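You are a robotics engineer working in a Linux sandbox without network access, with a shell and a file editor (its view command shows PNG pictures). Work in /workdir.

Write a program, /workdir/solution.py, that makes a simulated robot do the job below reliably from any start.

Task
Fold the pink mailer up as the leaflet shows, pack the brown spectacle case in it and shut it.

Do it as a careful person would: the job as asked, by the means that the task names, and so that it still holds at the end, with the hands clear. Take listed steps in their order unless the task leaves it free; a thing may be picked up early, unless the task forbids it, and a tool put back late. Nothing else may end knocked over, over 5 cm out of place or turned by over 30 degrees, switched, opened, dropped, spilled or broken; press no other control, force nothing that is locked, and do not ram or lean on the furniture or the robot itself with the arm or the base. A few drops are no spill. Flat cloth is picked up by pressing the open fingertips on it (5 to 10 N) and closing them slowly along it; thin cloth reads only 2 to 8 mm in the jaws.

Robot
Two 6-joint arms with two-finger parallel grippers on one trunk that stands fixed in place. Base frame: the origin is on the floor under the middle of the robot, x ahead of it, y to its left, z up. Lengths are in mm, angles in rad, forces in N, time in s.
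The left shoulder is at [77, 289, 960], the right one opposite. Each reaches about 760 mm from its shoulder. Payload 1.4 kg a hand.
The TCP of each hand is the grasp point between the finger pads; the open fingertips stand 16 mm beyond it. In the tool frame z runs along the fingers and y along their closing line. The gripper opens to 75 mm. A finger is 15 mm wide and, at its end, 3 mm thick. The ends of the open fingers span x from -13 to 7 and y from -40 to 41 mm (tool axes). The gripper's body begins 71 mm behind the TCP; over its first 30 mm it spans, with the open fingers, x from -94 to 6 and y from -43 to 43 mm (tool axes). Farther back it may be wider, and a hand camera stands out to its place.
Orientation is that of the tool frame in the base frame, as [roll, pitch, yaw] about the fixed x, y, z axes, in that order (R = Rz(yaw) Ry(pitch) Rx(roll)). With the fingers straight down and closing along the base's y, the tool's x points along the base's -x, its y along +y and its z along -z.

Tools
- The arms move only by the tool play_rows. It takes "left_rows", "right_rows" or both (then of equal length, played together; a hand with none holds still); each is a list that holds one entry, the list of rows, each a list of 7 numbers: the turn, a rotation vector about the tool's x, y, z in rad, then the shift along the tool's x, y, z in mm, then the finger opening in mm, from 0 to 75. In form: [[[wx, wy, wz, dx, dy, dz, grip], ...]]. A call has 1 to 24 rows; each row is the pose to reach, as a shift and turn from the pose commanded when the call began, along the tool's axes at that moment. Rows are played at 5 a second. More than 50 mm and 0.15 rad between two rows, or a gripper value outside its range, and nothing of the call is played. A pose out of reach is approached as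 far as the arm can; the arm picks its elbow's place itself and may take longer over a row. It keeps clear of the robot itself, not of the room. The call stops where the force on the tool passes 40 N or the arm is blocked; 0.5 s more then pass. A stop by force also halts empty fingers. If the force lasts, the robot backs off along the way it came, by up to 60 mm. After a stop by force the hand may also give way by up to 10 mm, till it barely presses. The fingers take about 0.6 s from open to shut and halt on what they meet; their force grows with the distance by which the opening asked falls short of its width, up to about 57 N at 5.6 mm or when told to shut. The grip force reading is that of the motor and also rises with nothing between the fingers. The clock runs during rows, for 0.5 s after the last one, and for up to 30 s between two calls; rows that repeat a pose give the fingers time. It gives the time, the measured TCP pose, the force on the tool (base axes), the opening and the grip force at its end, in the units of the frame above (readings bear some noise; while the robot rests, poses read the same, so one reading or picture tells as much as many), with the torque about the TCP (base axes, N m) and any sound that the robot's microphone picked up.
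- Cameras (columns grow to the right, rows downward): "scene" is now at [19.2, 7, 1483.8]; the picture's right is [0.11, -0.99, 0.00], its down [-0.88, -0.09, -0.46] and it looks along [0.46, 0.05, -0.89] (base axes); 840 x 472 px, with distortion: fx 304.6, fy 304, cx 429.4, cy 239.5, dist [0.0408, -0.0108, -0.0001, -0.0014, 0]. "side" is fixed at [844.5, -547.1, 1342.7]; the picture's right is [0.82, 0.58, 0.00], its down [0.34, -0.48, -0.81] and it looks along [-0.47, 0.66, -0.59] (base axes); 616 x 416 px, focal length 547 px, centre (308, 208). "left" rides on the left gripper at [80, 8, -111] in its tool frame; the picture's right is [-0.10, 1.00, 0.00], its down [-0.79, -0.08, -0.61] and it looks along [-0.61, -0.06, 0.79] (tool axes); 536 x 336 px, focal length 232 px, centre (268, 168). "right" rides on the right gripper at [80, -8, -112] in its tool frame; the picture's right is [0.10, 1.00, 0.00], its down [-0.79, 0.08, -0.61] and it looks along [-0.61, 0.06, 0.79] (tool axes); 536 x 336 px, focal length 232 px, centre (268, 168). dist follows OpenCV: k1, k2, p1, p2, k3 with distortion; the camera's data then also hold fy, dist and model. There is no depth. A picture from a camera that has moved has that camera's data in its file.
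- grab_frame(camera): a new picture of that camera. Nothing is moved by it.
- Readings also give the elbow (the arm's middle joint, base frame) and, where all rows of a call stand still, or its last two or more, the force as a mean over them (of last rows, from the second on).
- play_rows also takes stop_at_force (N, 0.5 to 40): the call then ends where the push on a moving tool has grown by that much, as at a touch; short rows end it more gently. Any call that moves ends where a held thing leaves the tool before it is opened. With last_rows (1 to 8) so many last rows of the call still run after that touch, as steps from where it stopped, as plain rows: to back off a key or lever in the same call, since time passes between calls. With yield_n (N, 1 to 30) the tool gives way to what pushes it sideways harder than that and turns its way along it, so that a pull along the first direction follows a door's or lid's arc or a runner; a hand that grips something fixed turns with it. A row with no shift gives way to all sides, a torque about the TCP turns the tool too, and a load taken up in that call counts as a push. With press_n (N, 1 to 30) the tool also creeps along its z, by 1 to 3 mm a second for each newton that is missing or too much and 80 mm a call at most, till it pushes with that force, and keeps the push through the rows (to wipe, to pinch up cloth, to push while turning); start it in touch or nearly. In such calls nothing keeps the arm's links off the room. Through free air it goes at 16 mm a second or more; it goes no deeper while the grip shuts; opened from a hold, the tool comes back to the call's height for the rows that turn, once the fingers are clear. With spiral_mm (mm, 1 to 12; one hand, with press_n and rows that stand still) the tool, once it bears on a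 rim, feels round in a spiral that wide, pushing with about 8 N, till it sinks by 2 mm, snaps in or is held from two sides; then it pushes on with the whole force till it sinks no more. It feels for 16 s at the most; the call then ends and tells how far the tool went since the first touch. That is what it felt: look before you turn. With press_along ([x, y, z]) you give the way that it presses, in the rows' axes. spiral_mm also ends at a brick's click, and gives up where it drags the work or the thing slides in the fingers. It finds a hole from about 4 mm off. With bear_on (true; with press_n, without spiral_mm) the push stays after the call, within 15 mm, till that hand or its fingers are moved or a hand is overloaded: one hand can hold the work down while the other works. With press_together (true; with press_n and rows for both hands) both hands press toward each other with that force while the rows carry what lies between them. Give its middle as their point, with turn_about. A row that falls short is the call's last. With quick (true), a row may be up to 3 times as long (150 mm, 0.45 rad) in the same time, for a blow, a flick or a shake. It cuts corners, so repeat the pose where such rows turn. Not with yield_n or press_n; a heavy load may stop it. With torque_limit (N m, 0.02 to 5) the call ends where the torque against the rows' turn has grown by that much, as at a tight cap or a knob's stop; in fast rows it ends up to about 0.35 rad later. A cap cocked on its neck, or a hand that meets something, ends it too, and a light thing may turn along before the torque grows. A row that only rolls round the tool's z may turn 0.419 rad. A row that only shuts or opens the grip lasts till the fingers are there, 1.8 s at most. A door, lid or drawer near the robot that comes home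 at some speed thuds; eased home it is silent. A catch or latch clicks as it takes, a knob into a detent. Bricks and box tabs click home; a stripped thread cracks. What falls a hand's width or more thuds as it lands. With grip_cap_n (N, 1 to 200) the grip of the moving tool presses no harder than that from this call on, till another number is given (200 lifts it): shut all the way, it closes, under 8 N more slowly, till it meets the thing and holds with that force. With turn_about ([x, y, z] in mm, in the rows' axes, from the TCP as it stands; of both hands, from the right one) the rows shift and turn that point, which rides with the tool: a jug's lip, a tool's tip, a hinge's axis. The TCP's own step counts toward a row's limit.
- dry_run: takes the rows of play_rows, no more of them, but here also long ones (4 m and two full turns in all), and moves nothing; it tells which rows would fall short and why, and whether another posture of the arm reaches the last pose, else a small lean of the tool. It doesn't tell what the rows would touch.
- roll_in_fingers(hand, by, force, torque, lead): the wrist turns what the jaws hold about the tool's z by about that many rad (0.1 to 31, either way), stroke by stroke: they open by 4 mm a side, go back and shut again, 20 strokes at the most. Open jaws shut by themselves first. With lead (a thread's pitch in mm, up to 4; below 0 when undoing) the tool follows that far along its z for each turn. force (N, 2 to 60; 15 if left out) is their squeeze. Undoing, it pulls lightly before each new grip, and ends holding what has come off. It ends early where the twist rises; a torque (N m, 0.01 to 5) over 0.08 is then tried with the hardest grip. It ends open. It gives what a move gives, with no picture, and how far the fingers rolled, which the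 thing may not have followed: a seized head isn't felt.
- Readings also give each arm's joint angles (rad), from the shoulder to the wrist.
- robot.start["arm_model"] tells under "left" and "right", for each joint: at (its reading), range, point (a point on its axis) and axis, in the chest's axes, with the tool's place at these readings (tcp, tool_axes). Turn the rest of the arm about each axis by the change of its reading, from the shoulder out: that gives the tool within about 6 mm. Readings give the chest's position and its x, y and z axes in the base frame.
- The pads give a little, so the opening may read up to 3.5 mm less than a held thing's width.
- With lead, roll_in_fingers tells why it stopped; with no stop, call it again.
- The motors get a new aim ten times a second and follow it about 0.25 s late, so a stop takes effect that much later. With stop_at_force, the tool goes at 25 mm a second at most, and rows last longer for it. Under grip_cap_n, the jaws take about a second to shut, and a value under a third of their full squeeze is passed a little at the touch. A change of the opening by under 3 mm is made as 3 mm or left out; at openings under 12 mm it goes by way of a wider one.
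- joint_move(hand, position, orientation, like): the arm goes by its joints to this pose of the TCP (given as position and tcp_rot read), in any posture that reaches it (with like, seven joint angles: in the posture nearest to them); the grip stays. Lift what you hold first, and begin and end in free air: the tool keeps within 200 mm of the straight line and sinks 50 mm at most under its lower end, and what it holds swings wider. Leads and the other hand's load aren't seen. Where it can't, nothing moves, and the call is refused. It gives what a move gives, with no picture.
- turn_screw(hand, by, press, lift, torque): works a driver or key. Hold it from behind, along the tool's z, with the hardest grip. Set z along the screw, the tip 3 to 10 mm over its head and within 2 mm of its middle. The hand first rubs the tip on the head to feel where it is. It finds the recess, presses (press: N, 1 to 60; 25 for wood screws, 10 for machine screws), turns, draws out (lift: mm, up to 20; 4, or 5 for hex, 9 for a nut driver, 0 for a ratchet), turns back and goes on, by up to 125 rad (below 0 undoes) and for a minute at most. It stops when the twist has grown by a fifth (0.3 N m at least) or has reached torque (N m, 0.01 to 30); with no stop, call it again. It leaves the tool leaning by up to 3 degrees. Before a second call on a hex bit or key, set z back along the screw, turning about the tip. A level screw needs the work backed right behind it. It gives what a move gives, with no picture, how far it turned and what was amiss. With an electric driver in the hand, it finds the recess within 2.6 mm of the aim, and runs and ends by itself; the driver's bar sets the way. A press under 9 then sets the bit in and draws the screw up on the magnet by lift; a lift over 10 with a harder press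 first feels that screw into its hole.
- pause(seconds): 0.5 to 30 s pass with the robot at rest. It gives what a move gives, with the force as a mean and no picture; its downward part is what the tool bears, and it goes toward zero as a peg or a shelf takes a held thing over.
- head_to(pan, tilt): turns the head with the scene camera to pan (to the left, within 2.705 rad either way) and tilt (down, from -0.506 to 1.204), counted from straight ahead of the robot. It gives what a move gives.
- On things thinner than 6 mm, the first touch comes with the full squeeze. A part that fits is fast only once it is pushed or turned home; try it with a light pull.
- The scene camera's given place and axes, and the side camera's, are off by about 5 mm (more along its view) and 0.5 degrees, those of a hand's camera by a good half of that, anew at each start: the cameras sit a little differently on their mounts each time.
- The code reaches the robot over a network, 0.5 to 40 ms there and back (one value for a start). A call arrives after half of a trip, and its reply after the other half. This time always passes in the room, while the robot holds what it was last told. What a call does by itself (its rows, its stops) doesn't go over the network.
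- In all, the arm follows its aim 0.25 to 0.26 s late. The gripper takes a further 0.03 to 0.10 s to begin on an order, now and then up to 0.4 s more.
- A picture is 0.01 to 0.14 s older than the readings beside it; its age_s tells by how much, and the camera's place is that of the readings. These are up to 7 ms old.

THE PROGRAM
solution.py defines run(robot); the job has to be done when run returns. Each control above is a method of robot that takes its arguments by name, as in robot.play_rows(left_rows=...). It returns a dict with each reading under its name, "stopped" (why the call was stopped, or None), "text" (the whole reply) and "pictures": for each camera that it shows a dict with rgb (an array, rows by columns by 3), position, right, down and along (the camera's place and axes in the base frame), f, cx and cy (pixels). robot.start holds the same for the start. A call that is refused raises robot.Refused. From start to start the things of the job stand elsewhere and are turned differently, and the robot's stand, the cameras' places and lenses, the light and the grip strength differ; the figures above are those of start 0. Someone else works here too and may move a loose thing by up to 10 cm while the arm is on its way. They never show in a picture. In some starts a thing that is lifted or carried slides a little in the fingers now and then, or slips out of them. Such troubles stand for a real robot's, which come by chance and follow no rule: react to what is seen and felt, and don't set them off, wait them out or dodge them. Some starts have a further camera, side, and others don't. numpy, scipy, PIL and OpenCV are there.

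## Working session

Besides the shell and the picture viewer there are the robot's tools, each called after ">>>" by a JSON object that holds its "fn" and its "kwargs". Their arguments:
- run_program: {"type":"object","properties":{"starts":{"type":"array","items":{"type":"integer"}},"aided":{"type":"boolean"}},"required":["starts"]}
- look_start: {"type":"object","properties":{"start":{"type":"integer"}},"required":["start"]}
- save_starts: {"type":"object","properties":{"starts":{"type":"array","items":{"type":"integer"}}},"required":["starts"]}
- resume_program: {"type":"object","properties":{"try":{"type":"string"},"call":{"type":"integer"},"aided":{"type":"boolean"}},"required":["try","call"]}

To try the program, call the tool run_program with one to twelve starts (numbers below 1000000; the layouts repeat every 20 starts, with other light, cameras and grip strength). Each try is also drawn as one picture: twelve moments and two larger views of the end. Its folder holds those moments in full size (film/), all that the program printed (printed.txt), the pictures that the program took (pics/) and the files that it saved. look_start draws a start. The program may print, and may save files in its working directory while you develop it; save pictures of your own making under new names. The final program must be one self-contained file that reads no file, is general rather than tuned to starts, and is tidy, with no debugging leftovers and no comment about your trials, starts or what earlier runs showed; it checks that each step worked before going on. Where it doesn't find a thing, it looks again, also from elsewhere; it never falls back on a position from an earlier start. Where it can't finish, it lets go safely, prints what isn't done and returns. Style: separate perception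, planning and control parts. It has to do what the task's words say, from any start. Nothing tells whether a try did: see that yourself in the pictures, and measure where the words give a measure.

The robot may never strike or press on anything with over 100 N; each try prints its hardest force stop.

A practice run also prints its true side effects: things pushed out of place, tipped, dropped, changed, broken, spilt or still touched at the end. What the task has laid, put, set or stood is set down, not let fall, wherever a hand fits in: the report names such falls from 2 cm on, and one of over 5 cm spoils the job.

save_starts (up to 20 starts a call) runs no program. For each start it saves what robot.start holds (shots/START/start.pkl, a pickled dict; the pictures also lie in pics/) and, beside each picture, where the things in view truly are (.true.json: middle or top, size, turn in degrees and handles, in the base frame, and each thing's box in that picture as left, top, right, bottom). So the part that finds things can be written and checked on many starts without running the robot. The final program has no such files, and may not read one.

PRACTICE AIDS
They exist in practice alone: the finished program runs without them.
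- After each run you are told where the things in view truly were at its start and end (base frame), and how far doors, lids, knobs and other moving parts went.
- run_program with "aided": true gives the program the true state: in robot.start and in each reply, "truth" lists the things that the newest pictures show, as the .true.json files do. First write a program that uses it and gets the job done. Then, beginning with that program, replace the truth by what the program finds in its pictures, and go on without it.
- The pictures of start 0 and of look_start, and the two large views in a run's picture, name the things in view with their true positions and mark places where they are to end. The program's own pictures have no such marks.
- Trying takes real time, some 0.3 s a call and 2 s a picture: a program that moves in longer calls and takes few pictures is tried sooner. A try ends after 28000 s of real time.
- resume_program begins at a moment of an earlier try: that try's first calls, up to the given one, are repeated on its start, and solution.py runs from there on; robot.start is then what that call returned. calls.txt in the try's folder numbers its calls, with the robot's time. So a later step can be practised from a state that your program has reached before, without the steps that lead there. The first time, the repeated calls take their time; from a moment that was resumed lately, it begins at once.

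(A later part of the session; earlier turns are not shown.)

View /workdir/runs/139_start70/film.png

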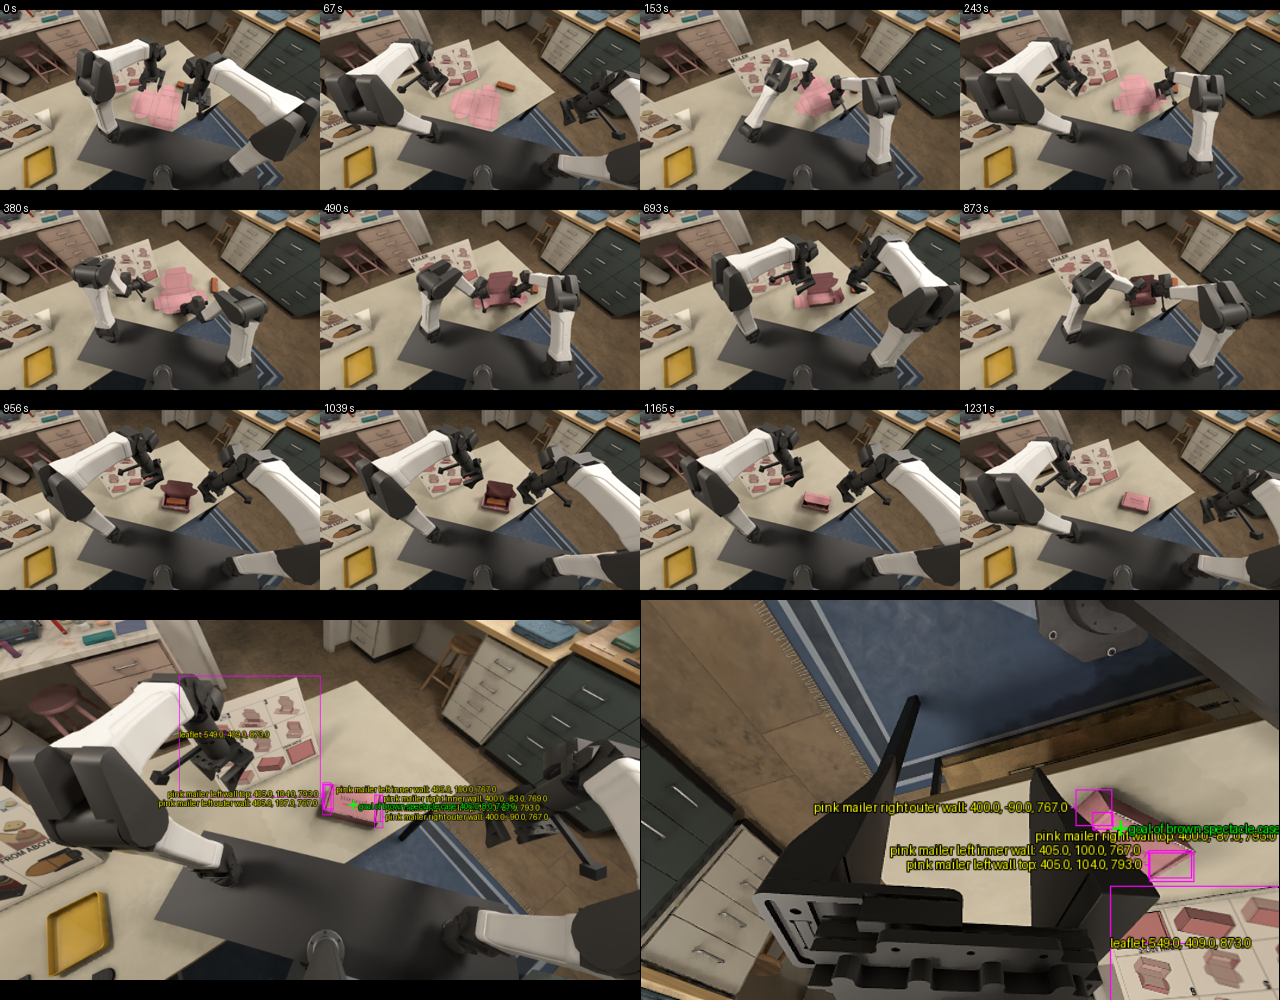

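```bash
cd /workdir; for s in 70 65 68; do echo == $s; grep -E "^(LOOK|>>)" runs/139_start$s/out.txt | awk '/close side wall right/{p=1} p' | cut -c1-250 | sed -E 's/at [0-9,-]+ moved \[[^]]*\] vs \[[^]]*\]//'; done | head -70; cat src/dbg.py | head -120
```

```text
== 70
>> close side wall right 1
LOOK15 call 421 t757  0.84 front=86 back=87 LI=19 LFE=88 LBE=83 LW=2 RO=90 RT=81 RI=98 RFE=90 RBE=90 cpu3 ERR LFE-7
>> crease side wall left 1
LOOK16 call 461 t828  0.85 front=87 back=88 LO=26 LT=50 LI=9 LFE=88 LBE=83 LW=2 RO=90 RT=80 RI=100 RFE=90 RBE=90 cpu3 ERR LW-6
>> close side wall left 1
LOOK17 call 508 t898  0.79 front=88 back=89 LO=89 LT=90 LI=89 LFE=90 LBE=90 RO=90 RT=79 RI=100 RFE=90 RBE=90 cpu2 ERR 
>> pack case 1
LOOK18 call 529 t934  0.82 front=88 back=89 LO=89 LT=90 LI=89 LFE=90 LBE=90 RO=90 RT=79 RI=100 RFE=90 RBE=90 cpu2 ERR 
>> shift tray 1
LOOK19 call 540 t956  0.81 front=89 back=90 LO=89 LT=90 LI=89 LFE=90 LBE=90 RO=90 RT=79 RI=100 RFE=90 RBE=90 cpu2 ERR 
>> centre case 1
LOOK20 call 552 t976  0.80 front=88 back=89 LO=89 LT=90 LI=89 LFE=90 LBE=90 RO=90 RT=79 RI=100 RFE=90 RBE=90 cpu2 ERR 
>> bend wings 1
LOOK21 call 566 t999  0.86 front=88 back=90 LO=89 LT=90 LI=89 LFE=90 LBE=90 LW=42 RO=90 RT=79 RI=100 RFE=90 RBE=90 RW=41 cpu2 ERR 
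>> double wing left 1
LOOK22 call 591 t1038  0.84 front=88 back=90 LO=89 LT=90 LI=89 LFE=90 LBE=90 LW=98 RO=90 RT=79 RI=100 RFE=90 RBE=90 RW=41 cpu2 ERR 
>> double wing right 1
LOOK23 call 616 t1078  0.82 front=89 back=90 LO=89 LT=90 LI=89 LFE=90 LBE=90 LW=98 RO=90 RT=79 RI=100 RFE=90 RBE=90 RW=98 cpu2 ERR 
>> bend tuck 1
LOOK24 call 631 t1103  0.78 front=89 back=90 tuck=33 LO=89 LT=90 LI=89 LFE=90 LBE=90 LW=98 RO=90 RT=79 RI=100 RFE=90 RBE=90 RW=98 cpu2 ERR LW+8
>> crease lid 1
LOOK25 call 641 t1124  0.88 front=89 back=91 lid=40 tuck=33 LO=89 LT=90 LI=89 LFE=90 LBE=90 LW=98 RO=90 RT=79 RI=100 RFE=90 RBE=90 RW=98 cpu2 ERR 
>> fold tuck 1
LOOK26 call 666 t1165  0.84 front=88 back=91 lid=40 tuck=68 LO=89 LT=90 LI=89 LFE=90 LBE=90 LW=97 RO=90 RT=79 RI=100 RFE=90 RBE=90 RW=98 cpu2 ERR 
>> shut lid 1
LOOK27 call 694 t1210  0.94 front=89 back=91 lid=86 tuck=93 LO=89 LT=90 LI=89 LFE=90 LBE=90 LW=97 RO=90 RT=79 RI=100 RFE=90 RBE=90 RW=98 cpu2 ERR lid+5 tuck-9
>> press lid 1
LOOK28 call 703 t1226  0.94 front=89 back=90 lid=91 tuck=88 LO=89 LT=90 LI=89 LFE=90 LBE=90 LW=97 RO=90 RT=79 RI=100 RFE=90 RBE=90 RW=98 cpu2 ERR RW-6
== 65
>> close side wall right 1
LOOK13 call 391 t696  0.90 front=87 back=87 LI=20 LFE=88 LBE=83 RO=90 RT=81 RI=98 RFE=90 RBE=90 cpu3 ERR 
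>> crease side wall left 1
LOOK14 call 431 t766  0.88 front=86 back=88 LO=25 LT=49 LI=12 LFE=88 LBE=83 RO=90 RT=81 RI=98 RFE=90 RBE=90 cpu3 ERR 
>> close side wall left 1
LOOK15 call 478 t835  0.86 front=89 back=89 LO=89 LT=87 LI=92 LFE=90 LBE=90 RO=90 RT=80 RI=99 RFE=90 RBE=90 cpu4 ERR 
>> pack case 1
LOOK16 call 499 t873  0.85 front=88 back=89 LO=89 LT=88 LI=92 LFE=90 LBE=90 RO=90 RT=80 RI=99 RFE=90 RBE=90 cpu2 ERR 
>> centre case 1
LOOK17 call 513 t895  0.84 front=89 back=89 LO=89 LT=88 LI=92 LFE=90 LBE=90 RO=90 RT=80 RI=99 RFE=90 RBE=90 cpu2 ERR 
>> shift tray 1
LOOK18 call 524 t916  0.84 front=89 back=90 LO=89 LT=88 LI=92 LFE=90 LBE=90 RO=90 RT=80 RI=99 RFE=90 RBE=90 cpu2 ERR 
>> bend wings 1
LOOK19 call 538 t940  0.81 front=89 back=89 LO=89 LT=88 LI=92 LFE=90 LBE=90 LW=41 RO=90 RT=80 RI=99 RFE=90 RBE=90 RW=41 cpu2 ERR 
>> double wing left 1
LOOK20 call 563 t980  0.82 front=89 back=89 LO=89 LT=88 LI=92 LFE=90 LBE=90 LW=98 RO=90 RT=80 RI=99 RFE=90 RBE=90 RW=41 cpu2 ERR 
>> double wing right 1
LOOK21 call 588 t1021  0.80 front=89 back=90 LO=89 LT=88 LI=92 LFE=90 LBE=90 LW=98 RO=90 RT=80 RI=99 RFE=90 RBE=90 RW=98 cpu2 ERR 
>> bend tuck 1
LOOK22 call 603 t1046  0.85 front=89 back=90 tuck=33 LO=89 LT=88 LI=92 LFE=90 LBE=90 LW=98 RO=90 RT=80 RI=99 RFE=90 RBE=90 RW=98 cpu2 ERR 
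>> crease lid 1
LOOK23 call 613 t1066  0.81 front=88 back=91 lid=40 tuck=33 LO=89 LT=88 LI=92 LFE=90 LBE=90 LW=98 RO=90 RT=80 RI=99 RFE=90 RBE=90 RW=98 cpu2 ERR 
>> fold tuck 1
LOOK24 call 638 t1106  0.80 front=89 back=91 lid=40 tuck=62 LO=90 LT=88 LI=92 LFE=90 LBE=90 LW=98 RO=90 RT=80 RI=99 RFE=90 RBE=90 RW=98 cpu2 ERR 
>> shut lid 1
LOOK25 call 666 t1151  0.91 front=89 back=91 lid=87 tuck=93 LO=89 LT=88 LI=92 LFE=90 LBE=90 LW=98 RO=90 RT=80 RI=99 RFE=90 RBE=90 RW=98 cpu2 ERR lid+5 tuck-8 LW+22
>> press lid 1
LOOK26 call 675 t1167  0.84 front=89 back=90 lid=91 tuck=88 LO=89 LT=88 LI=92 LFE=90 LBE=90 LW=98 RO=90 RT=80 RI=99 RFE=90 RBE=90 RW=98 cpu2 ERR tuck+24 LW+25 RW+14
== 68
>> close side wall right 1
LOOK14 call 417 t758  0.80 front=86 back=87 LI=23 LFE=88 LBE=82 RO=90 RT=86 RI=94 RFE=90 RBE=90 cpu3 ERR lid+4
>> crease side wall left 1
LOOK15 call 454 t824  0.76 front=86 back=88 LO=26 LT=49 LI=12 LFE=88 LBE=82 RO=90 RT=87 RI=94 RFE=90 RBE=90 cpu3 ERR lid+4
>> close side wall left 1
LOOK16 call 501 t895  0.71 front=88 back=89 LO=89 LT=90 LI=89 LFE=90 LBE=90 RO=90 RT=87 RI=94 RFE=90 RBE=90 cpu2 ERR 
>> pack case 1
LOOK17 call 520 t929  0.73 front=88 back=89 LO=89 LT=90 LI=89 LFE=90 LBE=90 RO=90 RT=87 RI=94 RFE=90 RBE=90 cpu2 ERR 
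>> shift tray 1
LOOK18 call 531 t950  0.67 front=89 back=90 LO=89 LT=90 LI=89 LFE=90 LBE=90 RO=90 RT=87 RI=94 RFE=90 RBE=90 cpu4 ERR 
>> bend wings 1

import pickle, time, traceback
np.set_printoptions(suppress=True, linewidth=200)
LOG = []
TRUE_NAMES = {'front wall': 'front', 'back wall': 'back', 'lid': 'lid', 'tuck flap': 'tuck'}
for _s in SIDES:
    TRUE_NAMES.update({f'{_s} outer wall': f'{_s} outer', f'{_s} wall top': f'{_s} top', f'{_s} inner wall': f'{_s} inner', f'{_s} front ear': f'{_s} front ear', f'{_s} back ear': f'{_s} back ear', f'{_s} lid wing': f'{_s} wing'})
def true_frame(truth):
    m = [t for t in truth or [] if t['name'] == 'pink mailer']
    return on_table(*m[0]['centre'][:2], m[0]['yaw']) if m else None
MID = {n: np.r_[(np.min(p[3], 0) + np.max(p[3], 0)) / 2, 0] for n, p in PANELS.items()}
def true_angles(truth):
    seen = {TRUE_NAMES[t['name'][12:]]: t for t in truth or [] if t['name'][12:] in TRUE_NAMES and 'now' in t}
    A = {k: t['now'] for k, t in seen.items()}; F = true_frame(truth)
    stale = [n for n in NAMES[1:] if n not in A and any(carries(n, k) for k in seen)]
    if stale and F is not None:
        old = TRUTH.get('A', {})
        def res(x):
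            P = panel_poses({**A, **dict(zip(stale, x))})
            return np.r_[np.concatenate([apply(F @ P[NAMES.index(k)], MID[k]) - t['centre'] for k, t in seen.items()]), .02 * (x - [old.get(n, 0) for n in stale])]
        A.update(zip(stale, least_squares(res, [old.get(n, 0) + .1 for n in stale]).x))
    return A
def slim(r): return {k: v for k, v in r.items() if k not in ('pictures', 'text', 'truth')}
def dump(robot): pickle.dump(dict(log=LOG, start=robot.start), open('log.pkl', 'wb'))
TRUTH = {}
SHORT = {n: ''.join(w[0] for w in n.split()).upper() if ' ' in n else n for n in NAMES}
def rep(b, side, label, point=TIP, cams=('side',)):
    h = b.hands; cams = cams if TRUTH.get('pics') else ()
    for c in cams:
        r = b.robot.grab_frame(camera=c if TRUTH.get('side', 1) else 'scene'); TRUTH['F'] = true_frame(r['truth']) if true_frame(r['truth']) is not None else TRUTH.get('F')
        TRUTH.setdefault('A', {}).update(true_angles(r['truth']))
    if not cams:
        t = h.reading.get('truth'); TRUTH.setdefault('A', {}).update(true_angles(t))
        if true_frame(t) is not None: TRUTH['F'] = true_frame(t)
    G = inverse(b.frame); T = G @ h.tool(side); want = G @ h.arms[side].true_pose(h.goal[side]); d = difference(b.frame, TRUTH['off'] @ TRUTH['F'])
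    was = TRUTH.get('was', {}); TRUTH['was'] = dict(TRUTH['A'])
    print(f"{label:8s}{side[0]} tip", apply(T, point).round(0), 'err', (apply(T, point) - apply(want, point)).round(0), 'rot', round(np.linalg.norm(difference(want, T)[:3])), 'f', (G[:3, :3] @ h.reading[side + '_contact_force']).round(0),
          f"w{h.width(side):.0f}/{h.reading[side + '_grasp_force']:.0f}N", 'box', d[2:5].round(0), ' '.join(f'{SHORT[k]}={v:.0f}' for k, v in TRUTH['A'].items() if abs(v - was.get(k, 0)) > 1.5))
def zs(b):
    t = b.robot.grab_frame(camera='scene')['truth']
    print('    z', {SHORT[TRUE_NAMES[x['name'][12:]]]: apply(inverse(b.frame), apply(TRUTH['off'], x['centre'])).round(0).tolist() for x in t if x['name'][12:] in ('front wall', 'right front ear', 'left front ear', 'lid')})
def state(b, name='state', quiet=False):
    h = b.hands
    d = dict(clock=h.reading['clock'], frame=b.frame, angles=b.angles, table_colour=b.table_colour, errors={s: a.errors for s, a in h.arms.items()}, mounts={s: a.mount for s, a in h.arms.items()}, arms={s: vars(a) for s, a in h.arms.items()},
             hands={k: getattr(h, k) for k in 'commanded sense aim goal load opening'.split()}, truth={k: v for k, v in TRUTH.items() if k not in ('bench', 'watch', 'verbose', 'pics')}, extra={k: v for k, v in vars(b).items() if k not in ('robot', 'hands', 'shot', 'views', 'arms', 'entries')})
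    pickle.dump(d, open(name + '.pkl', 'wb')); quiet or print('STATE', name, 'clock', h.reading['clock'])
class Counted:
    def __init__(s, robot): s._r = robot
    def __getattr__(s, k):
        a = getattr(s._r, k)
        if k in ('start', 'Refused'): return a
        def f(*x, **y):
            TRUTH['calls'] = TRUTH.get('calls', 0) + 1
            s.last = a(*x, **y); return s.last
        return f
def restore(robot, path, call=None, cls=None):
    robot = Counted(robot)
    d = pickle.load(open(path, 'rb')); cls = cls or Aided; b = cls.__new__(cls); h = Hands.__new__(Hands)
    ref = Hands(type('R', (), dict(start=pickle.load(open('/workdir/shots/0/start.pkl', 'rb'))))); vars(h).update(vars(ref))
    h.robot, h.reading = robot, robot.start; vars(h).update(d['hands'])
    for s in SIDES: vars(h.arms[s]).update(d['arms'][s])
    b.entries = {}; b.felt = {s + ' wall creased' for s in SIDES if bend_of(d['truth']['A'], s) > 40}; b.case = None; b.elbow_room = 0; vars(b).update(d['extra']); b.robot, b.hands, b.arms = robot, h, h.arms; TRUTH.update(d['truth']); TRUTH['calls'] = call or TRUTH['calls']
    TRUTH['bench'] = lambda: b
    assert abs(d.get('clock', robot.start['clock']) - robot.start['clock']) < .6, 'wrong call'
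    return b
def resume(robot, runs='1*'):
    import glob
    for f in sorted(glob.glob(f'/workdir/runs/{runs}/out.txt'), reverse=True):
        for n, t in re.findall(r'LOOK(\d+) call \d+ t(\d+)', open(f).read()):
            p = f[:-7] + f's{int(n):02d}.pkl'
            if abs(int(t) - robot.start['clock']) < 1.1 and glob.glob(p):
                d = pickle.load(open(p, 'rb'))
                if abs(d['clock'] - robot.start['clock']) < .3 and all(np.linalg.norm(d['hands']['commanded'][s][:3, 3] - robot.start[s + '_position']) < 25 for s in SIDES):
                    print('resumed', p); return restore(robot, p)
def fmt(A): return ' '.join(f'{SHORT[k]}={v:.0f}' for k, v in A.items() if abs(v) > 1.5)
class Aided(Bench):
    """frame by vision, angles by truth; logs each look"""
    def __init__(self, robot): Bench.__init__(self, Counted(robot)); TRUTH['side'] = 'side' in robot.start['pictures']
    def snap(self, camera):
        v = Bench.snap(self, camera); t = self.robot.last.get('truth'); v.name = camera; TRUTH['bench'] = lambda: self
        if 'off' not in TRUTH:
            SURVEY.append((camera, v.picture, v.camera, v.free.copy(), self.hands.joints(camera) if camera in SIDES else None))
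        TRUTH.setdefault('A', {}).update(true_angles(t)); TRUTH['T'] = t
        if true_frame(t) is not None: TRUTH['F'] = true_frame(t)
        for c in t or []:
            if c['name'] == 'brown spectacle case': TRUTH['C'] = c
        return v
    def survey(self):
        try: Bench.survey(self)
        finally: pickle.dump((self.robot.start, SURVEY, TRUTH['F']), open('survey.pkl', 'wb'))
        TRUTH['off'] = self.frame @ inverse(TRUTH['F'])
    def estimate(self, views):
        t = time.process_time(); S = _find_mailer(views, self.frame, self.angles); t = time.process_time() - t
        ref = TRUTH['off'] @ TRUTH['F']; A = {**self.angles, **TRUTH['A']}
        n = TRUTH['n'] = TRUTH.get('n', 0) + 1
        pickle.dump(dict(views=[(v.picture, v.camera, self.table_colour[v.name], v.free) for v in views], before=(self.frame, self.angles), frame=ref, angles=A, truth=TRUTH['T'], off=TRUTH['off']), open(f'look{n:02d}.pkl', 'wb'))
        red = lambda a: {**{k: v for k, v in a.items() if 'top' not in k}, **{s + ' inner': lift_of(a, s) for s in SIDES}}
        err = ' '.join(f'{SHORT[k]}{v - red(A)[k]:+.0f}' for k, v in red(S.angles).items() if abs(v - red(A)[k]) > (3.5 if k in ('back', 'lid', 'front') else 6))
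        print(f"LOOK{n} call {TRUTH.get('calls')} t{self.hands.reading['clock']:.0f} at {S.frame[0,3]:.0f},{S.frame[1,3]:.0f},{heading(S.frame):.0f} moved", difference(self.frame, S.frame)[2:5].round(0), 'vs', difference(ref, S.frame)[2:5].round(0), f'{S.share:.2f}', fmt(A), f'cpu{t:.0f}', 'ERR', err)
        return S
    def look(self):
        Bench.look(self); state(self, f"s{TRUTH['n']:02d}", quiet=True)
        c = apply(inverse(TRUTH['F']), TRUTH['C']['centre'])
        if is_tray(self.angles) and self.angles['lid'] < 25 and (self.case is not None or abs(c[0]) < 150):
            print('packed', c.round(), round(wrap(2 * (TRUTH['C']['yaw'] - heading(TRUTH['F']))) / 2), 'seen', self.case is not None and np.r_[self.case[:2, 3], heading(self.case)].round())
SURVEY = []; _find_mailer = find_mailer
def find_mailer(views, frame, angles): return TRUTH['bench']().estimate(views)
def _on_step(h, side, frame, way, extra):
    if not way.drive.any() or 'off' not in TRUTH: return
    t = h.reading.get('truth'); A = TRUTH.setdefault('A', {}); old = dict(A); A.update(true_angles(t))
    if true_frame(t) is not None: TRUTH['F'] = true_frame(t)
    p = apply(inverse(frame) @ h.tool(side), way.point)
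    print(f"  .{side[0]}", apply(inverse(TRUTH['off'] @ TRUTH['F']) @ frame, p).round(0), 'err', (p - way.place()).round(0), f'F{np.linalg.norm(way.force):.0f}{extra:+.0f}', 'box', difference(frame, TRUTH['off'] @ TRUTH['F'])[2:5].round(0), ' '.join(f'{SHORT[k]}={v:.0f}' for k, v in A.items() if abs(v - old.get(k, 0)) > .7))
Hands.on_step = _on_step

def _on_reply(h):
    extra = [l for l in h.reading['text'].split('\n') if not l.startswith(('clock', 'left_', 'right_', 'chest', 'head', 'left joints', 'right joints', 'stops so far'))]
    if extra: print('  !!', f"t{h.reading['clock']:.0f}", extra)
    F = true_frame(h.reading.get('truth'))
    if F is not None:
```

```bash
cd /workdir/src; sed -n 236,420p p8_steps.py
```

```text
def hold_tray(bench, side):
    """A hand keeps the tray in place: by the roll on its side if that is closed, else by the base."""
    if not is_closed(bench.angles, side):
        return bench.hold(side, holding(*WALL_HOLDS[side]))
    grasp = roll_grasp(side)
    bench.hold(side, [grasp.raised(90), grasp.raised(40), grasp])
    bench.hands.grip(side, 0, 20, 3)
    bench.move(side, [Way(bench.here(side).tool, 0, force=-Z * 10)])
    bench.frame = bench.frame @ pose(np.eye(3), X * (bench.here(side).place() - apply(grasp.tool, TIP)))


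def release_tray(bench, side):
    if is_closed(bench.angles, side):
        bench.move(side, [bench.here(side)])
        bench.hands.grip(side, roll_grasp(side).opening, rows=2)
    bench.leave(side)


def crease_side_wall(bench, side):
    """Breaks in the creases at the outer wall's top and foot, which the softer third one would spare."""
    hold_tray(bench, OTHER[side])
    sheathe = sheathe_ways(bench.angles, side)
    bench.hold(side, [sheathe[0].raised(90), sheathe[0].raised(12), sheathe[0]])
    bench.drive(5, **{side: sheathe[1:]})
    for radius in np.arange(52, 68, 4) + 5 * is_closed(bench.angles, OTHER[side]):
        bench.drive(5, **{side: clamp_ways(side, radius)})
        bench.hands.grip(side, 0, 45, 5)
        rep(bench, side, 'clamp', sheathe[-1].point)
        down, up = crease_ways(side, min(radius, 57))
        if bench.passes(side, down, 15, step=5, grip=0):
            bench.hands.dwell(8)
            if bench.passes(side, up, 15, step=5, grip=0):
                bench.felt.add(f"{side} wall creased")
                break
        bench.hands.grip(side, 21)
    bench.hands.grip(side, 30)
    here = bench.here(side)
    bench.move(side, [here.eased(), here.backed(90)])
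    release_tray(bench, OTHER[side])


def crimp_side_wall(bench, side):
    """The shut jaws lean inward till the tabs click, then ease off. Returns whether they did."""
    for lean in range(0, 37, 4):
        bench.move(side, [crimp_way(side, lean, 57, min(4 + lean / 2, 12))], grip_cap_n=200)
        clicked = "click" in bench.hands.reading["text"]
        if clicked:
            break
    rep(bench, side, f'crimp{lean}')
    for cap in (57, 38, 22, 10):
        bench.move(side, [crimp_way(side, lean + 5, cap, cap / 5)], grip_cap_n=cap)
        bench.hands.grip(side, 0, cap, 2)
    way = crimp_way(side, lean + 5, 0, 0)
    way.opening = bench.hands.width(side) + 14
    bench.move(side, [way], grip_cap_n=200)
    bench.hands.grip(side, way.opening, rows=2)
    bench.move(side, [way.backed(25), way.backed(45), way.backed(45).raised(50)])
    return clicked


def close_side_wall(bench, side):
    """Stands the outer wall up and rolls the inner one over the ears, till its tabs click."""
    rests, other = bench.angles, OTHER[side]
    hold_tray(bench, other)
    stand = stand_ways(side, [*np.linspace(min(rests[f"{side} outer"], 25) - 10, 89, 5), 89])
    bench.hold(side, [stand[0].backed(90), stand[0].eased()])
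    for ways in (stand[1:], roll_over_ways(side)):
        bench.drive(6, **{side: ways})
    for cap in (12, 30):
        bench.move(side, [crimp_way(side, 0, cap, 2)], grip_cap_n=cap)
        bench.hands.grip(side, 0, cap, 3)
        rep(bench, side, 'squeeze', stand[0].point)
    if bench.hands.width(side) < 5:
        raise Trouble(f"the {side} wall isn't in the jaws")
    release_tray(bench, other)
    bench.rest(other)
    if crimp_side_wall(bench, side):
        bench.angles = {**rests, **locked({**rests, **roll(side, 90, 179)})}


def pack_case(bench):
    """Lifts the case over the side wall and sets it down in the tray."""
    case = locate_case(bench)
    grasp = case_grasp(bench.arms["right"], case)
    print('case', case[:2, 3].round(), round(heading(case)), TRUTH['C']['centre'], TRUTH['C']['yaw'])
    if grasp is None:
        fetch_case(bench, case, apply(bench.frame, PARKING))
        return
    seated = seat_way(take_case(bench, "right", case, grasp))
    for shift in ([225, 10, 18], [215, -10, 72], [0, -10, 72]):
        bench.move("right", [seated.shifted(shift)], step=20)
        if abs(bench.hands.width("right") - CASE[1]) > 7:
            raise Trouble("the case has slipped")
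        rep(bench, 'right', 'over', cams=())
    bench.move("right", [seated.raised(55)])
    seat_case(bench, seated)


def centre_case(bench):
    """Takes the packed case again and sets it in the middle, so that the wings have room."""
    grasp = packed_grasp(bench.case)
    bench.hold("right", [grasp.shifted([30, -30, 110]), grasp.raised(55), grasp])
    bench.hands.grip("right", 0, 30, 3)
    held = Way(bench.here("right").tool, 0)
    bench.move("right", [held.raised(6)])
    seat_case(bench, seat_way(Way(inverse(bench.case) @ held.tool)))


def seat_case(bench, seated):
    bench.move("right", [seated.raised(8), seated.pushing(-Z * 3)])
    rep(bench, 'right', 'down')
    seated.opening = 62
    bench.hands.grip("right", 62, rows=2)
    bench.move("right", [seated, seated.raised(55), seated.shifted([30, -30, 110])])


def carry_tray(bench, goal):
    """Takes the packed tray between both hands and slides it to a frame."""
    clasps = {side: clasp_ways(side) for side in SIDES}
    bench.approach(**{side: ways[0] for side, ways in clasps.items()})
    bench.move_both(**{side: ways[1:-1] for side, ways in clasps.items()})
    start, count = bench.frame, 2 + int(np.abs(difference(bench.frame, goal) / [6, 6, 6, 20, 20, 20]).max())
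    for share in np.linspace(0, 1, count):
        bench.frame = between(start, goal, share)
        bench.move_both(**{side: ways[-1:] for side, ways in clasps.items()})
    rep(bench, 'left', 'carried'); rep(bench, 'right', 'carried')
    bench.move_both(**{side: ways[-2::-1] for side, ways in clasps.items()})


def bend_flaps(bench, flaps, stages):
    """Each hand named takes a flap of the lid and leads it through folds, so that they keep a set."""
    rests = bench.angles
    entries = {side: flap_grip_ways(rests, side, flap) for side, flap in flaps.items()}
    bench.approach(**{side: ways[0] for side, ways in entries.items()})
    bench.move_both(**entries)
    bench.hands.play({side: [(bench.hands.goal[side], NO_LOAD, 0)] * 3 for side in flaps}, grip_cap_n=30)
    for folds in stages:
        ways = {side: turned(rests, folds, flap, entries[side][-1]) for side, flap in flaps.items()}
        press = -Z * 4 / len(flaps) * (folds is not stages[-1])
        bench.hands.follow(bench.frame, {side: [way.pushing(press)] for side, way in ways.items()}, grip=0)
        rep(bench, list(flaps)[0], 'bend')
    bench.move_both(**{side: [way, way, way.backed(60)] for side, way in ways.items()})
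    rep(bench, list(flaps)[0], 'free')


def bend_wings(bench):
    bend_flaps(bench, {side: f"{side} wing" for side in SIDES}, WING_FOLDS)


def bend_tuck(bench):
    bend_flaps(bench, {"left": "tuck"}, TUCK_FOLDS)


def double_wing(bench, side):
    """While the lid is held by its tuck flap, a bent wing is folded flat on it, so that it stays square."""
    other = OTHER[side]
    hold = flap_grip_ways(bench.angles, other, "tuck", corner=True)
    come, push, leave = wing_ways(bench.angles, side)
    bench.hold(other, hold)
    bench.hands.grip(other, 0, 45, 3)
    held = Way(hold[-1].tool, 0, force=-Z * 4)
    bench.move(other, [held])
    bench.hold(side, come)
    bench.drive(3, **{side: push, other: braced(held, push)})
    bench.hands.grip(side, 2, rows=2)
    bench.hands.dwell(1.5)
    rep(bench, side, 'flat', push[-1].point)
    bench.move_both(**{side: leave, other: [held]})
    rep(bench, side, 'free', push[-1].point)
    bench.move(other, [Way(held.tool), hold[-1], *hold[::-1]])


def crease_lid(bench):
    """Takes the lid down once, so that it stays half shut."""
    ways = lid_crease_ways(bench.angles)
    bench.hold("right", ways[0].offsets([15, 5, 35], [0, 6, 8]))
    bench.move("right", ways, step=8)
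    rep(bench, 'right', 'lower', TIP_EDGE)
    bench.move("right", ways[-1].offsets([0, 8, 40], [0, 30, 85], [40, 30, 110]))


def hook_lid(bench, hook):
    bench.hold("left", hook.offsets([-110, 35, 70], [0, 22, 28], [0, 10, 4], [0, 3, 0]))
```

```bash
cd /workdir/src; sed -n 420,500p p8_steps.py; grep -n "^def \|^[A-Z_]* = " p5_plan.py | tr '\n' ' ' | cut -c1-4000; echo; sed -n 1,135p p5_plan.py
```

```text
def unhook_lid(bench):
    bench.move("left", bench.entries["left"][::-1])


def fold_tuck(bench):
    """While the left hand holds the lid ajar, the right one takes the tuck flap well past square."""
    hook, fold = tuck_crease_ways(bench.angles)
    hook_lid(bench, hook[0])
    bench.hold("right", fold[0].offsets([60, -22, 40], [0, -14, 4]))
    bench.chase(left=hook[:1] * 2 + hook, right=fold[0].offsets([0, -6, 4], [0, 0, 4]) + fold)
    rep(bench, 'right', 'bent', TIP_EDGE)
    reached = bench.here("right", TIP_EDGE).place()[1]
    back = [way.eased() for way in fold[-2:1:-2] if way.place()[1] < reached + 5]
    bench.move_both(right=[*back, fold[1].shifted([0, -15, 0])], left=[hook[0].shifted([0, 5, 0])])
    bench.move("right", bench.entries["right"])
    unhook_lid(bench)


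def shut_lid(bench):
    """The left hand brings the lid down while the right one steers the tuck flap inside the front wall."""
    hook, tuck = tuck_in_ways(bench.angles)
    hook_lid(bench, hook[0])
    bench.hold("right", tuck[0].offsets([50, -15, 40], [0, 0, 8]))
    tucked = bench.chase(left=hook, right=tuck)
    rep(bench, 'right', 'in', TIP_EDGE)
    way = bench.here("right")
    bench.move_both(right=way.offsets([0, -20, 8], [70, -40, 40]),
                    left=[hook_way(78, 4) if tucked else hook[0]])
    rep(bench, 'left', 'alone', hook[0].point)
    if tucked:
        bench.drive(6, left=[hook_way(lid, 5) for lid in (82, 88)])
    rep(bench, 'left', 'shut', hook[0].point)
    unhook_lid(bench)


def press_lid(bench):
    """Presses the lid home near its front edge."""
    touch = lid_way(bench.angles["lid"], 0, 92)
    bench.hold("left", [touch.raised(60), touch.raised(10), touch])
    bench.move("left", [lid_way(90, 2, 92), lid_way(90, 10, 92)], step=4)
    rep(bench, 'left', 'home', TIP_EDGE)
    bench.felt.add("lid pressed")
    bench.rise(50, "left")
41:def stance(camera, lean_x=0.0, lean_y=0.0): 46:def at(matrix, place, point=TIP, opening=0.0, **push): 51:def pad(matrix, toward, opening=OPEN): 56:HAND_HULL = np.vstack([finger_corners(1, OPEN), finger_corners(-1, OPEN), PALM, CAMERA_BODY]) 57:INWARD = unit([1, 1, 0]) 60:def is_clear(arm, joints, floor, depth): 70:def rest_joints(arm): 75:def survey_joints(arm, frame, seed, count=8): 101:def lookout_joints(arm, target, toward, distance, near, steepest): 117:def work_frame(table, farther=0): 127:def can_reach(arm, tools): 137:def hovering(way): 141:def easiest(options, scales, way_for, usable): 147:def can_come_down(arm, frame, way): 151:def case_grasp(arm, case, place=None): 166:def case_hook(arm, case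): 179:def case_frame(arm, place, grasp): 184:def seat_way(held): 192:def packed_grasp(case): 196:def pressing(arm, place, **push): 203:def drag_tracks(arms, table, frame, goal): 223:def drag_ways(arm, track, press): 233:def lift_landing(arm, frame, out): 247:def lift_way(landed, out, tilt, press=21): 253:def flap_lift_ways(): 260:def front_pinch_ways(): 267:def through(keys, step=16): 277:def folding(rests, folds, panel, spot, matrix, point=TIP, opening=0.0, stay=0.0): 291:def rolling(rests, folds, panel, edge, matrix, opening, stay=0.0, depth=13, back=False): 307:def holding(place, force, *lean): 315:def blend(angle, marks, *stances): 320:def scoop_ways(rests, angles): 329:def braced(hold, ways): 334:def back_wall_ways(rests, angles): 345:def squaring_ways(rests): 353:def front_grasp(side): 357:def front_wall_ways(rests, angles): 366:def finger_edges(side, opening): 372:def nudging(rests, folds, panel, spot, matrix, finger=0, opening=0): 385:def ear_way(rests, ear, angle, matrix): 393:EAR_STANCES = { 398:EAR_HOLDS = {"right": ((78, 0), 14, -5, 36, -4), "left": ((-65, -3), 14, 186, -20, 0)} 401:def ear_ways(rests, ear, angles): 406:WALL_HOLDS = {"left": ((-42, -6), 17, 270, -10, -23), "right": ((32, -12), 17, 268, 8, -24)} 409:def astride(side, out, height, opening, lean, tilt=30, swivel=0): 416:def roll_grasp(side): 420:def on_outer_wall(angle, radius): 426:def sheathing(side, push, *row): 432:def sheathe_ways(rests, side): 443:def clamp_ways(side, radius): 449:def crease_ways(side, radius): 460:def stand_ways(side, angles): 471:def roll_over_ways(side): 479:def crimp_way(side, lean, squeeze, press): 489:def flanking(side, lean): 495:def clasp_ways(side): 502:def flap_grip_ways(rests, side, flap, corner=False): 511:def turned(rests, folds, panel, way): 517:WING_FOLDS =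 [{"left wing": angle, "right wing": angle} for angle in (20, 36, 53, 70, 86, 42)] 518:TUCK_FOLDS = [{"tuck": angle} for angle in (20, 34, 48, 62, 76, 37)] 521:def wing_way(rests, side, angle): 531:def wing_ways(rests, side): 543:def on_lid(folds, x, y): 549:LID_AJAR = 58 552:def lid_crease_ways(rests): 572:def lid_way(lid, force, radius=56): 579:def hook_way(lid, force, backing=0.0, slack=0.0): 589:def tuck_crease_ways(rests): 605:def tuck_in_ways(rests): 623:def packing_frame(table, farther): 


# ------------------------------------------------------------------ planning


class Way:
    """One stage of a hand's path: its pose, its opening, and the force that a point of it exerts.

    drive is the direction in which it has to push harder if that point lags behind.
    """

    def __init__(self, tool, opening=None, point=TIP, force=0, drive=0, torque=0):
        self.tool, self.opening, self.point = tool, opening, point
        self.force, self.drive, self.torque = (np.zeros(3) + each for each in (force, drive, torque))

    def place(self):
        return apply(self.tool, self.point)

    def eased(self):
        return Way(self.tool, self.opening, self.point)

    def shifted(self, shift):
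        return Way(pose(np.eye(3), shift) @ self.tool, self.opening, self.point)

    def offsets(self, *shifts):
        return [self.shifted(shift) for shift in shifts]

    def raised(self, height):
        return self.shifted(Z * height)

    def backed(self, length):
        return self.shifted(-self.tool[:3, 2] * length)

    def swivelled(self, angle):
        matrix = turn(Z, angle) @ self.tool[:3, :3]
        return Way(pose(matrix, self.place() - matrix @ self.point), self.opening, self.point)

    def pushing(self, more, drive=0):
        return Way(self.tool, self.opening, self.point, self.force + more, self.drive + drive, self.torque)


def stance(camera, lean_x=0.0, lean_y=0.0):
    """A hand pointing down, its camera toward that bearing, its wrist leant toward x and y."""
    return rotation(np.radians([-lean_y, lean_x, 0])) @ turn(Z, camera) @ np.diag([1.0, -1, -1])


def at(matrix, place, point=TIP, opening=0.0, **push):
    """The way that brings a point of the hand to a place."""
    return Way(pose(matrix, np.asarray(place, float) - matrix @ point), opening, point, **push)


def pad(matrix, toward, opening=OPEN):
    """The inner edge of the fingertip that lies in that direction."""
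    return TIP + Y * np.sign(matrix[:, 1] @ toward) * opening / 2


HAND_HULL = np.vstack([finger_corners(1, OPEN), finger_corners(-1, OPEN), PALM, CAMERA_BODY])
INWARD = unit([1, 1, 0])


def is_clear(arm, joints, floor, depth):
    """Whether hand and wrist are above a height, off the robot's body and not too far in."""
    tool, axles, _ = arm.chain(joints)
    points = np.vstack([apply(tool, HAND_HULL), axles[3:] - [40, 0, 40]])
    return (points[:, 2].min() > floor and (points @ INWARD).max() < depth
            and not ((points[:, 0] < 215) & (points[:, 2] < 875)).any()
            and np.linalg.norm(points[:, :2], axis=1).min() > 190
            and (joints > arm.limits[0] + 0.05).all() and (joints < arm.limits[1] - 0.05).all())


def rest_joints(arm):
    s = SIDES[arm.side]
    return arm.solve(pose(stance(180 - 20 * s), [270, 370 * s, 980]), arm.home)[0]


def survey_joints(arm, frame, seed, count=8):
    """Postures as unlike as may be, one after another, from which the hand sees the blank."""
    random, depth = np.random.default_rng(seed), frame[:3, 3] @ INWARD + 200
    start, options = rest_joints(arm), []
    for _ in range(600):
        target = apply(frame, [random.uniform(-60, 60), random.uniform(-30, 70), 0])
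        home = bearing(arm.points[1] - target)
        toward, lean = home + random.uniform(-120, 120), random.uniform(0, 45)
        matrix = stance(home + random.uniform(-100, 100), lean * cos(toward), lean * sin(toward))
        camera = pose(matrix, [0, 0, 0]) @ arm.mount
        place = target - camera[:3, 2] * random.uniform(250, 340) - camera[:3, 3]
        if camera[2, 2] < -0.6:
            joints, miss = arm.solve(pose(matrix, place), start)
            if miss < 1 and 0.5 < joints[2] < 2.7 and is_clear(arm, joints, TABLE_Z + 80, depth):
                options.append(joints)
        if len(options) == 60:
            break
    chosen = [np.median(options, 0)]
    while len(chosen) <= count:
        chosen.append(max(options, key=lambda a: min(np.linalg.norm(a - b) for b in chosen)))
    route, left = [start], chosen[1:]
    while left:
        route.append(left.pop(np.argmin([np.linalg.norm(a - route[-1]) for a in left])))
    return route[1:]


def lookout_joints(arm, target, toward, distance, near, steepest):
    """The posture in which the hand's camera looks at the target from that bearing.

    The picture begins so near before the target, which keeps the most of it clear of the fingers.
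    """
    out = np.array([cos(toward), sin(toward), 0])
    for slant in range(steepest, 80, 5):
        eye = target + distance * (out * sin(slant) + Z * cos(slant))
        lean = bearing([eye[2] - TABLE_Z, distance * sin(slant) - near])
        matrix = stance(toward, *out[:2] * lean)
        joints, miss = arm.solve(pose(matrix, eye - matrix @ arm.mount[:3, 3]), arm.home)
        if miss < 1 and joints[2] > 0.4:
            break
    return joints


def work_frame(table, farther=0):
    """Where on the table the mailer is folded: between the arms, its lid away from them."""
    footing = [(98, -56, 0), (0, -108, 0), (200, 0, 0)]
    for y in range(-20, 200, 5):
        frame = on_table(425 + farther, y, -70)
        if least_margin(table, apply(frame, footing)) > 20:
            return frame
    raise Trouble("there is no room on the table to fold the mailer")


def can_reach(arm, tools):
    """Whether an arm gets to the poses one after another, with its elbow still bent."""
    joints = arm.home
    for tool in tools:
        joints, miss = arm.solve(tool, joints)
        if miss > 1 or joints[2] < 0.3:
            return False
    return True
```

```bash
cd /workdir/src; cat p7_job.py
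```

```text
# ------------------------------------------------------------------ hands and eyes together

ROOM = np.eye(4)
OTHER = {"left": "right", "right": "left"}
LOOKOUTS = {"left": 198, "right": -28}


class Bench:
    """The hands and cameras, with what is known about the mailer."""

    def __init__(self, robot):
        self.robot, self.hands = robot, Hands(robot)
        self.arms = self.hands.arms
        self.frame, self.table, self.case, self.elbow_room = None, None, None, 0
        self.angles = dict.fromkeys(NAMES[1:], 0.0)
        self.watching, self.felt, self.entries = set(), set(), {}
        self.scene = camera_pose(robot.start["pictures"]["scene"])
        self.table_colour = {}

    def rest(self, *sides):
        self.watching -= set(sides)
        self.hands.swing(**{side: (rest_joints(self.arms[side]), OPEN) for side in sides})

    def peer(self, side, place):
        """A picture of a place by a hand's camera."""
        arm = self.arms[side]
        joints = lookout_joints(arm, place, bearing(arm.points[1] - place), 360, 190, 38)
        self.hands.swing(**{side: (joints, OPEN)})
        self.watching.add(side)
        return self.view(side)

    def lookout(self, side, aside=0):
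        toward = np.clip(wrap(heading(self.frame) + 75), -25, 25) - 75 + LOOKOUTS[side] + aside * SIDES[side]
        near = 150 if is_closed(self.angles, side) else 255
        target = np.clip(apply(self.frame, [0, 25, 50]), [400, -90, 0], [520, 190, np.inf])
        return lookout_joints(self.arms[side], target, toward, 420, near, 44)

    def withdraw(self, aside=0):
        """The hands go to where their cameras overlook the mailer."""
        goals = {side: (self.lookout(side, aside), OPEN) for side in SIDES}
        try:
            self.hands.swing(**goals)
        except Trouble:
            self.hands.back_off()
            self.rest(*SIDES)
            self.hands.swing(**{side: (self.lookout(side, aside + 12), OPEN) for side in SIDES})
        self.watching = set(SIDES)

    def snap(self, camera):
        """A new picture, with the hands masked out."""
        picture = self.robot.grab_frame(camera=camera)["pictures"][camera]
        view = View(picture, self.scene if camera == "scene"
                    else self.arms[camera].true_camera(self.hands.joints(camera)))
        for side in SIDES:
            width = self.hands.width(side)
            for part in (finger_corners(1, width), finger_corners(-1, width), PALM, CAMERA_BODY):
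                if side != camera or part is not CAMERA_BODY:
                    view.hide(apply(self.hands.tool(side), part))
        return view

    def view(self, camera):
        view = self.snap(camera)
        view.sort_colours(self.table_colour[camera])
        return view

    def sight(self, side, scene, seed):
        """A hand's camera looks at the flat blank from many postures."""
        views = {}
        for joints in survey_joints(self.arms[side], self.frame, seed):
            try:
                self.hands.swing(**{side: (joints, OPEN)})
            except Trouble:
                continue
            views[self.snap(side)] = self.hands.joints(side)
        self.rest(side)
        self.table_colour[side] = find_table_colour(views, scene, self.frame)
        for view in views:
            view.sort_colours(self.table_colour[side])
        return find_sightings(views, self.frame)

    def overlook(self):
        """With the hands out of the way, the scene camera finds the flat blank."""
        self.rest(*SIDES)
        scene = self.view("scene")
        self.frame = Fit([scene], find_blank(scene), self.angles, [0.01, 0.01, 4, 10, 10, 0.01]).frame
        return scene

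    def survey(self):
        """Learns the errors of the arms and cameras from views of the blank, which has to lie still."""
        self.rest(*SIDES)
        self.table_colour["scene"] = find_beige(self.snap("scene"))
        scene = self.overlook()
        for seed in range(4):
            frame = self.frame
            sightings = {side: self.sight(side, scene, seed) for side in SIDES}
            scene = self.overlook()
            if is_near(self.frame, frame, 2, 5) and min(map(len, sightings.values())) > 4 - seed:
                frame, miss = calibrate(self.arms, sightings, frame)
                print('calibrated', [len(s) for s in sightings.values()], round(miss, 2))
                if miss < 1.6 + 0.5 * seed:
                    scene.slack = np.array([0.5, 0.5, 0.5, 6, 6, 8])
                    self.scene = scene.camera = Fit([scene], frame, {}, np.full(6, 0.01)).cameras[0]
                    self.frame, self.table = frame, find_table(scene, frame)
                    return
        raise Trouble("the flat mailer can't be made out")

    def look(self):
        """Takes the hands off and finds the mailer anew; again if it has moved far or isn't made out."""
        for aside in (0, 0, 12, 24):
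            self.withdraw(aside)
            views = [self.view(camera) for camera in (*SIDES, "scene")]
            for view in views:
                view.slack = np.array([0.2, 0.2, 0.2, 1.5, 1.5, 1.5])
            former, shape = self.frame, find_mailer(views, self.frame, self.angles)
            self.frame = shape.frame
            if shape.share > 0.55 - aside / 100 and is_near(shape.frame, former, 15, 35):
                self.angles = shape.angles
                if is_tray(self.angles) and is_open(self.angles):
                    self.case = find_packed_case(views, self.frame)
                return
        raise Trouble("the mailer can't be made out")

    def approach(self, frame=None, **ways):
        """Each hand named goes by its joints to a way in free air."""
        if self.watching - set(ways):
            self.rest(*self.watching - set(ways))
        self.watching, goals = set(), {}
        for side, way in ways.items():
            arm, tool = self.arms[side], (self.frame if frame is None else frame) @ way.tool
            goals[side] = (arm.reach(tool, way.point, arm.home), way.opening)
        self.hands.swing(**goals)

    def move(self, side, ways, **options):
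        self.hands.follow(self.frame, {side: ways}, **options)

    def passes(self, side, ways, tolerance, **options):
        """Moves a hand through ways for as long as it gets there; returns whether it came to the end."""
        for way in ways:
            self.move(side, [way], **options)
            rep(self, side, 'reach', way.point, cams=())
            if np.linalg.norm(self.here(side, way.point).place() - way.place()) > tolerance:
                return False
        return True

    def move_both(self, **paths):
        self.hands.follow(self.frame, paths)

    def drive(self, most=14, **paths):
        self.hands.drive(self.frame, paths, most=most)

    def chase(self, **paths):
        return self.hands.chase(self.frame, paths)

    def hold(self, side, ways):
        self.approach(**{side: ways[0]})
        self.move(side, ways[1:])
        self.entries[side] = ways[:-1]

    def here(self, side, point=TIP):
        """The way that a hand has truly come to."""
        return Way(inverse(self.frame) @ self.hands.tool(side), self.hands.opening[side], point)

    def leave(self, side):
        """The hand stops pushing, lifts a little and goes out by the way that it came."""
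        way = self.here(side)
        self.move(side, [way, way.raised(30)])
        self.move(side, [self.entries[side][0].raised(10)])

    def rise(self, height, *sides):
        """The hands stop pushing and go straight up from where they are."""
        here = {side: Way(self.hands.tool(side)) for side in sides}
        self.hands.follow(ROOM, {side: [way, way.raised(height)] for side, way in here.items()})

    def attempt(self, step, *details):
        """Does a step; returns whether it ran to its end, and else frees the hands."""
        try:
            step(self, *details)
            return True
        except Trouble as trouble:
            print(f"{step.__name__}: {trouble}")
            self.hands.back_off()
            self.elbow_room = min(self.elbow_room + 10 * ("robot's body" in str(trouble)), 30)
            return False
```

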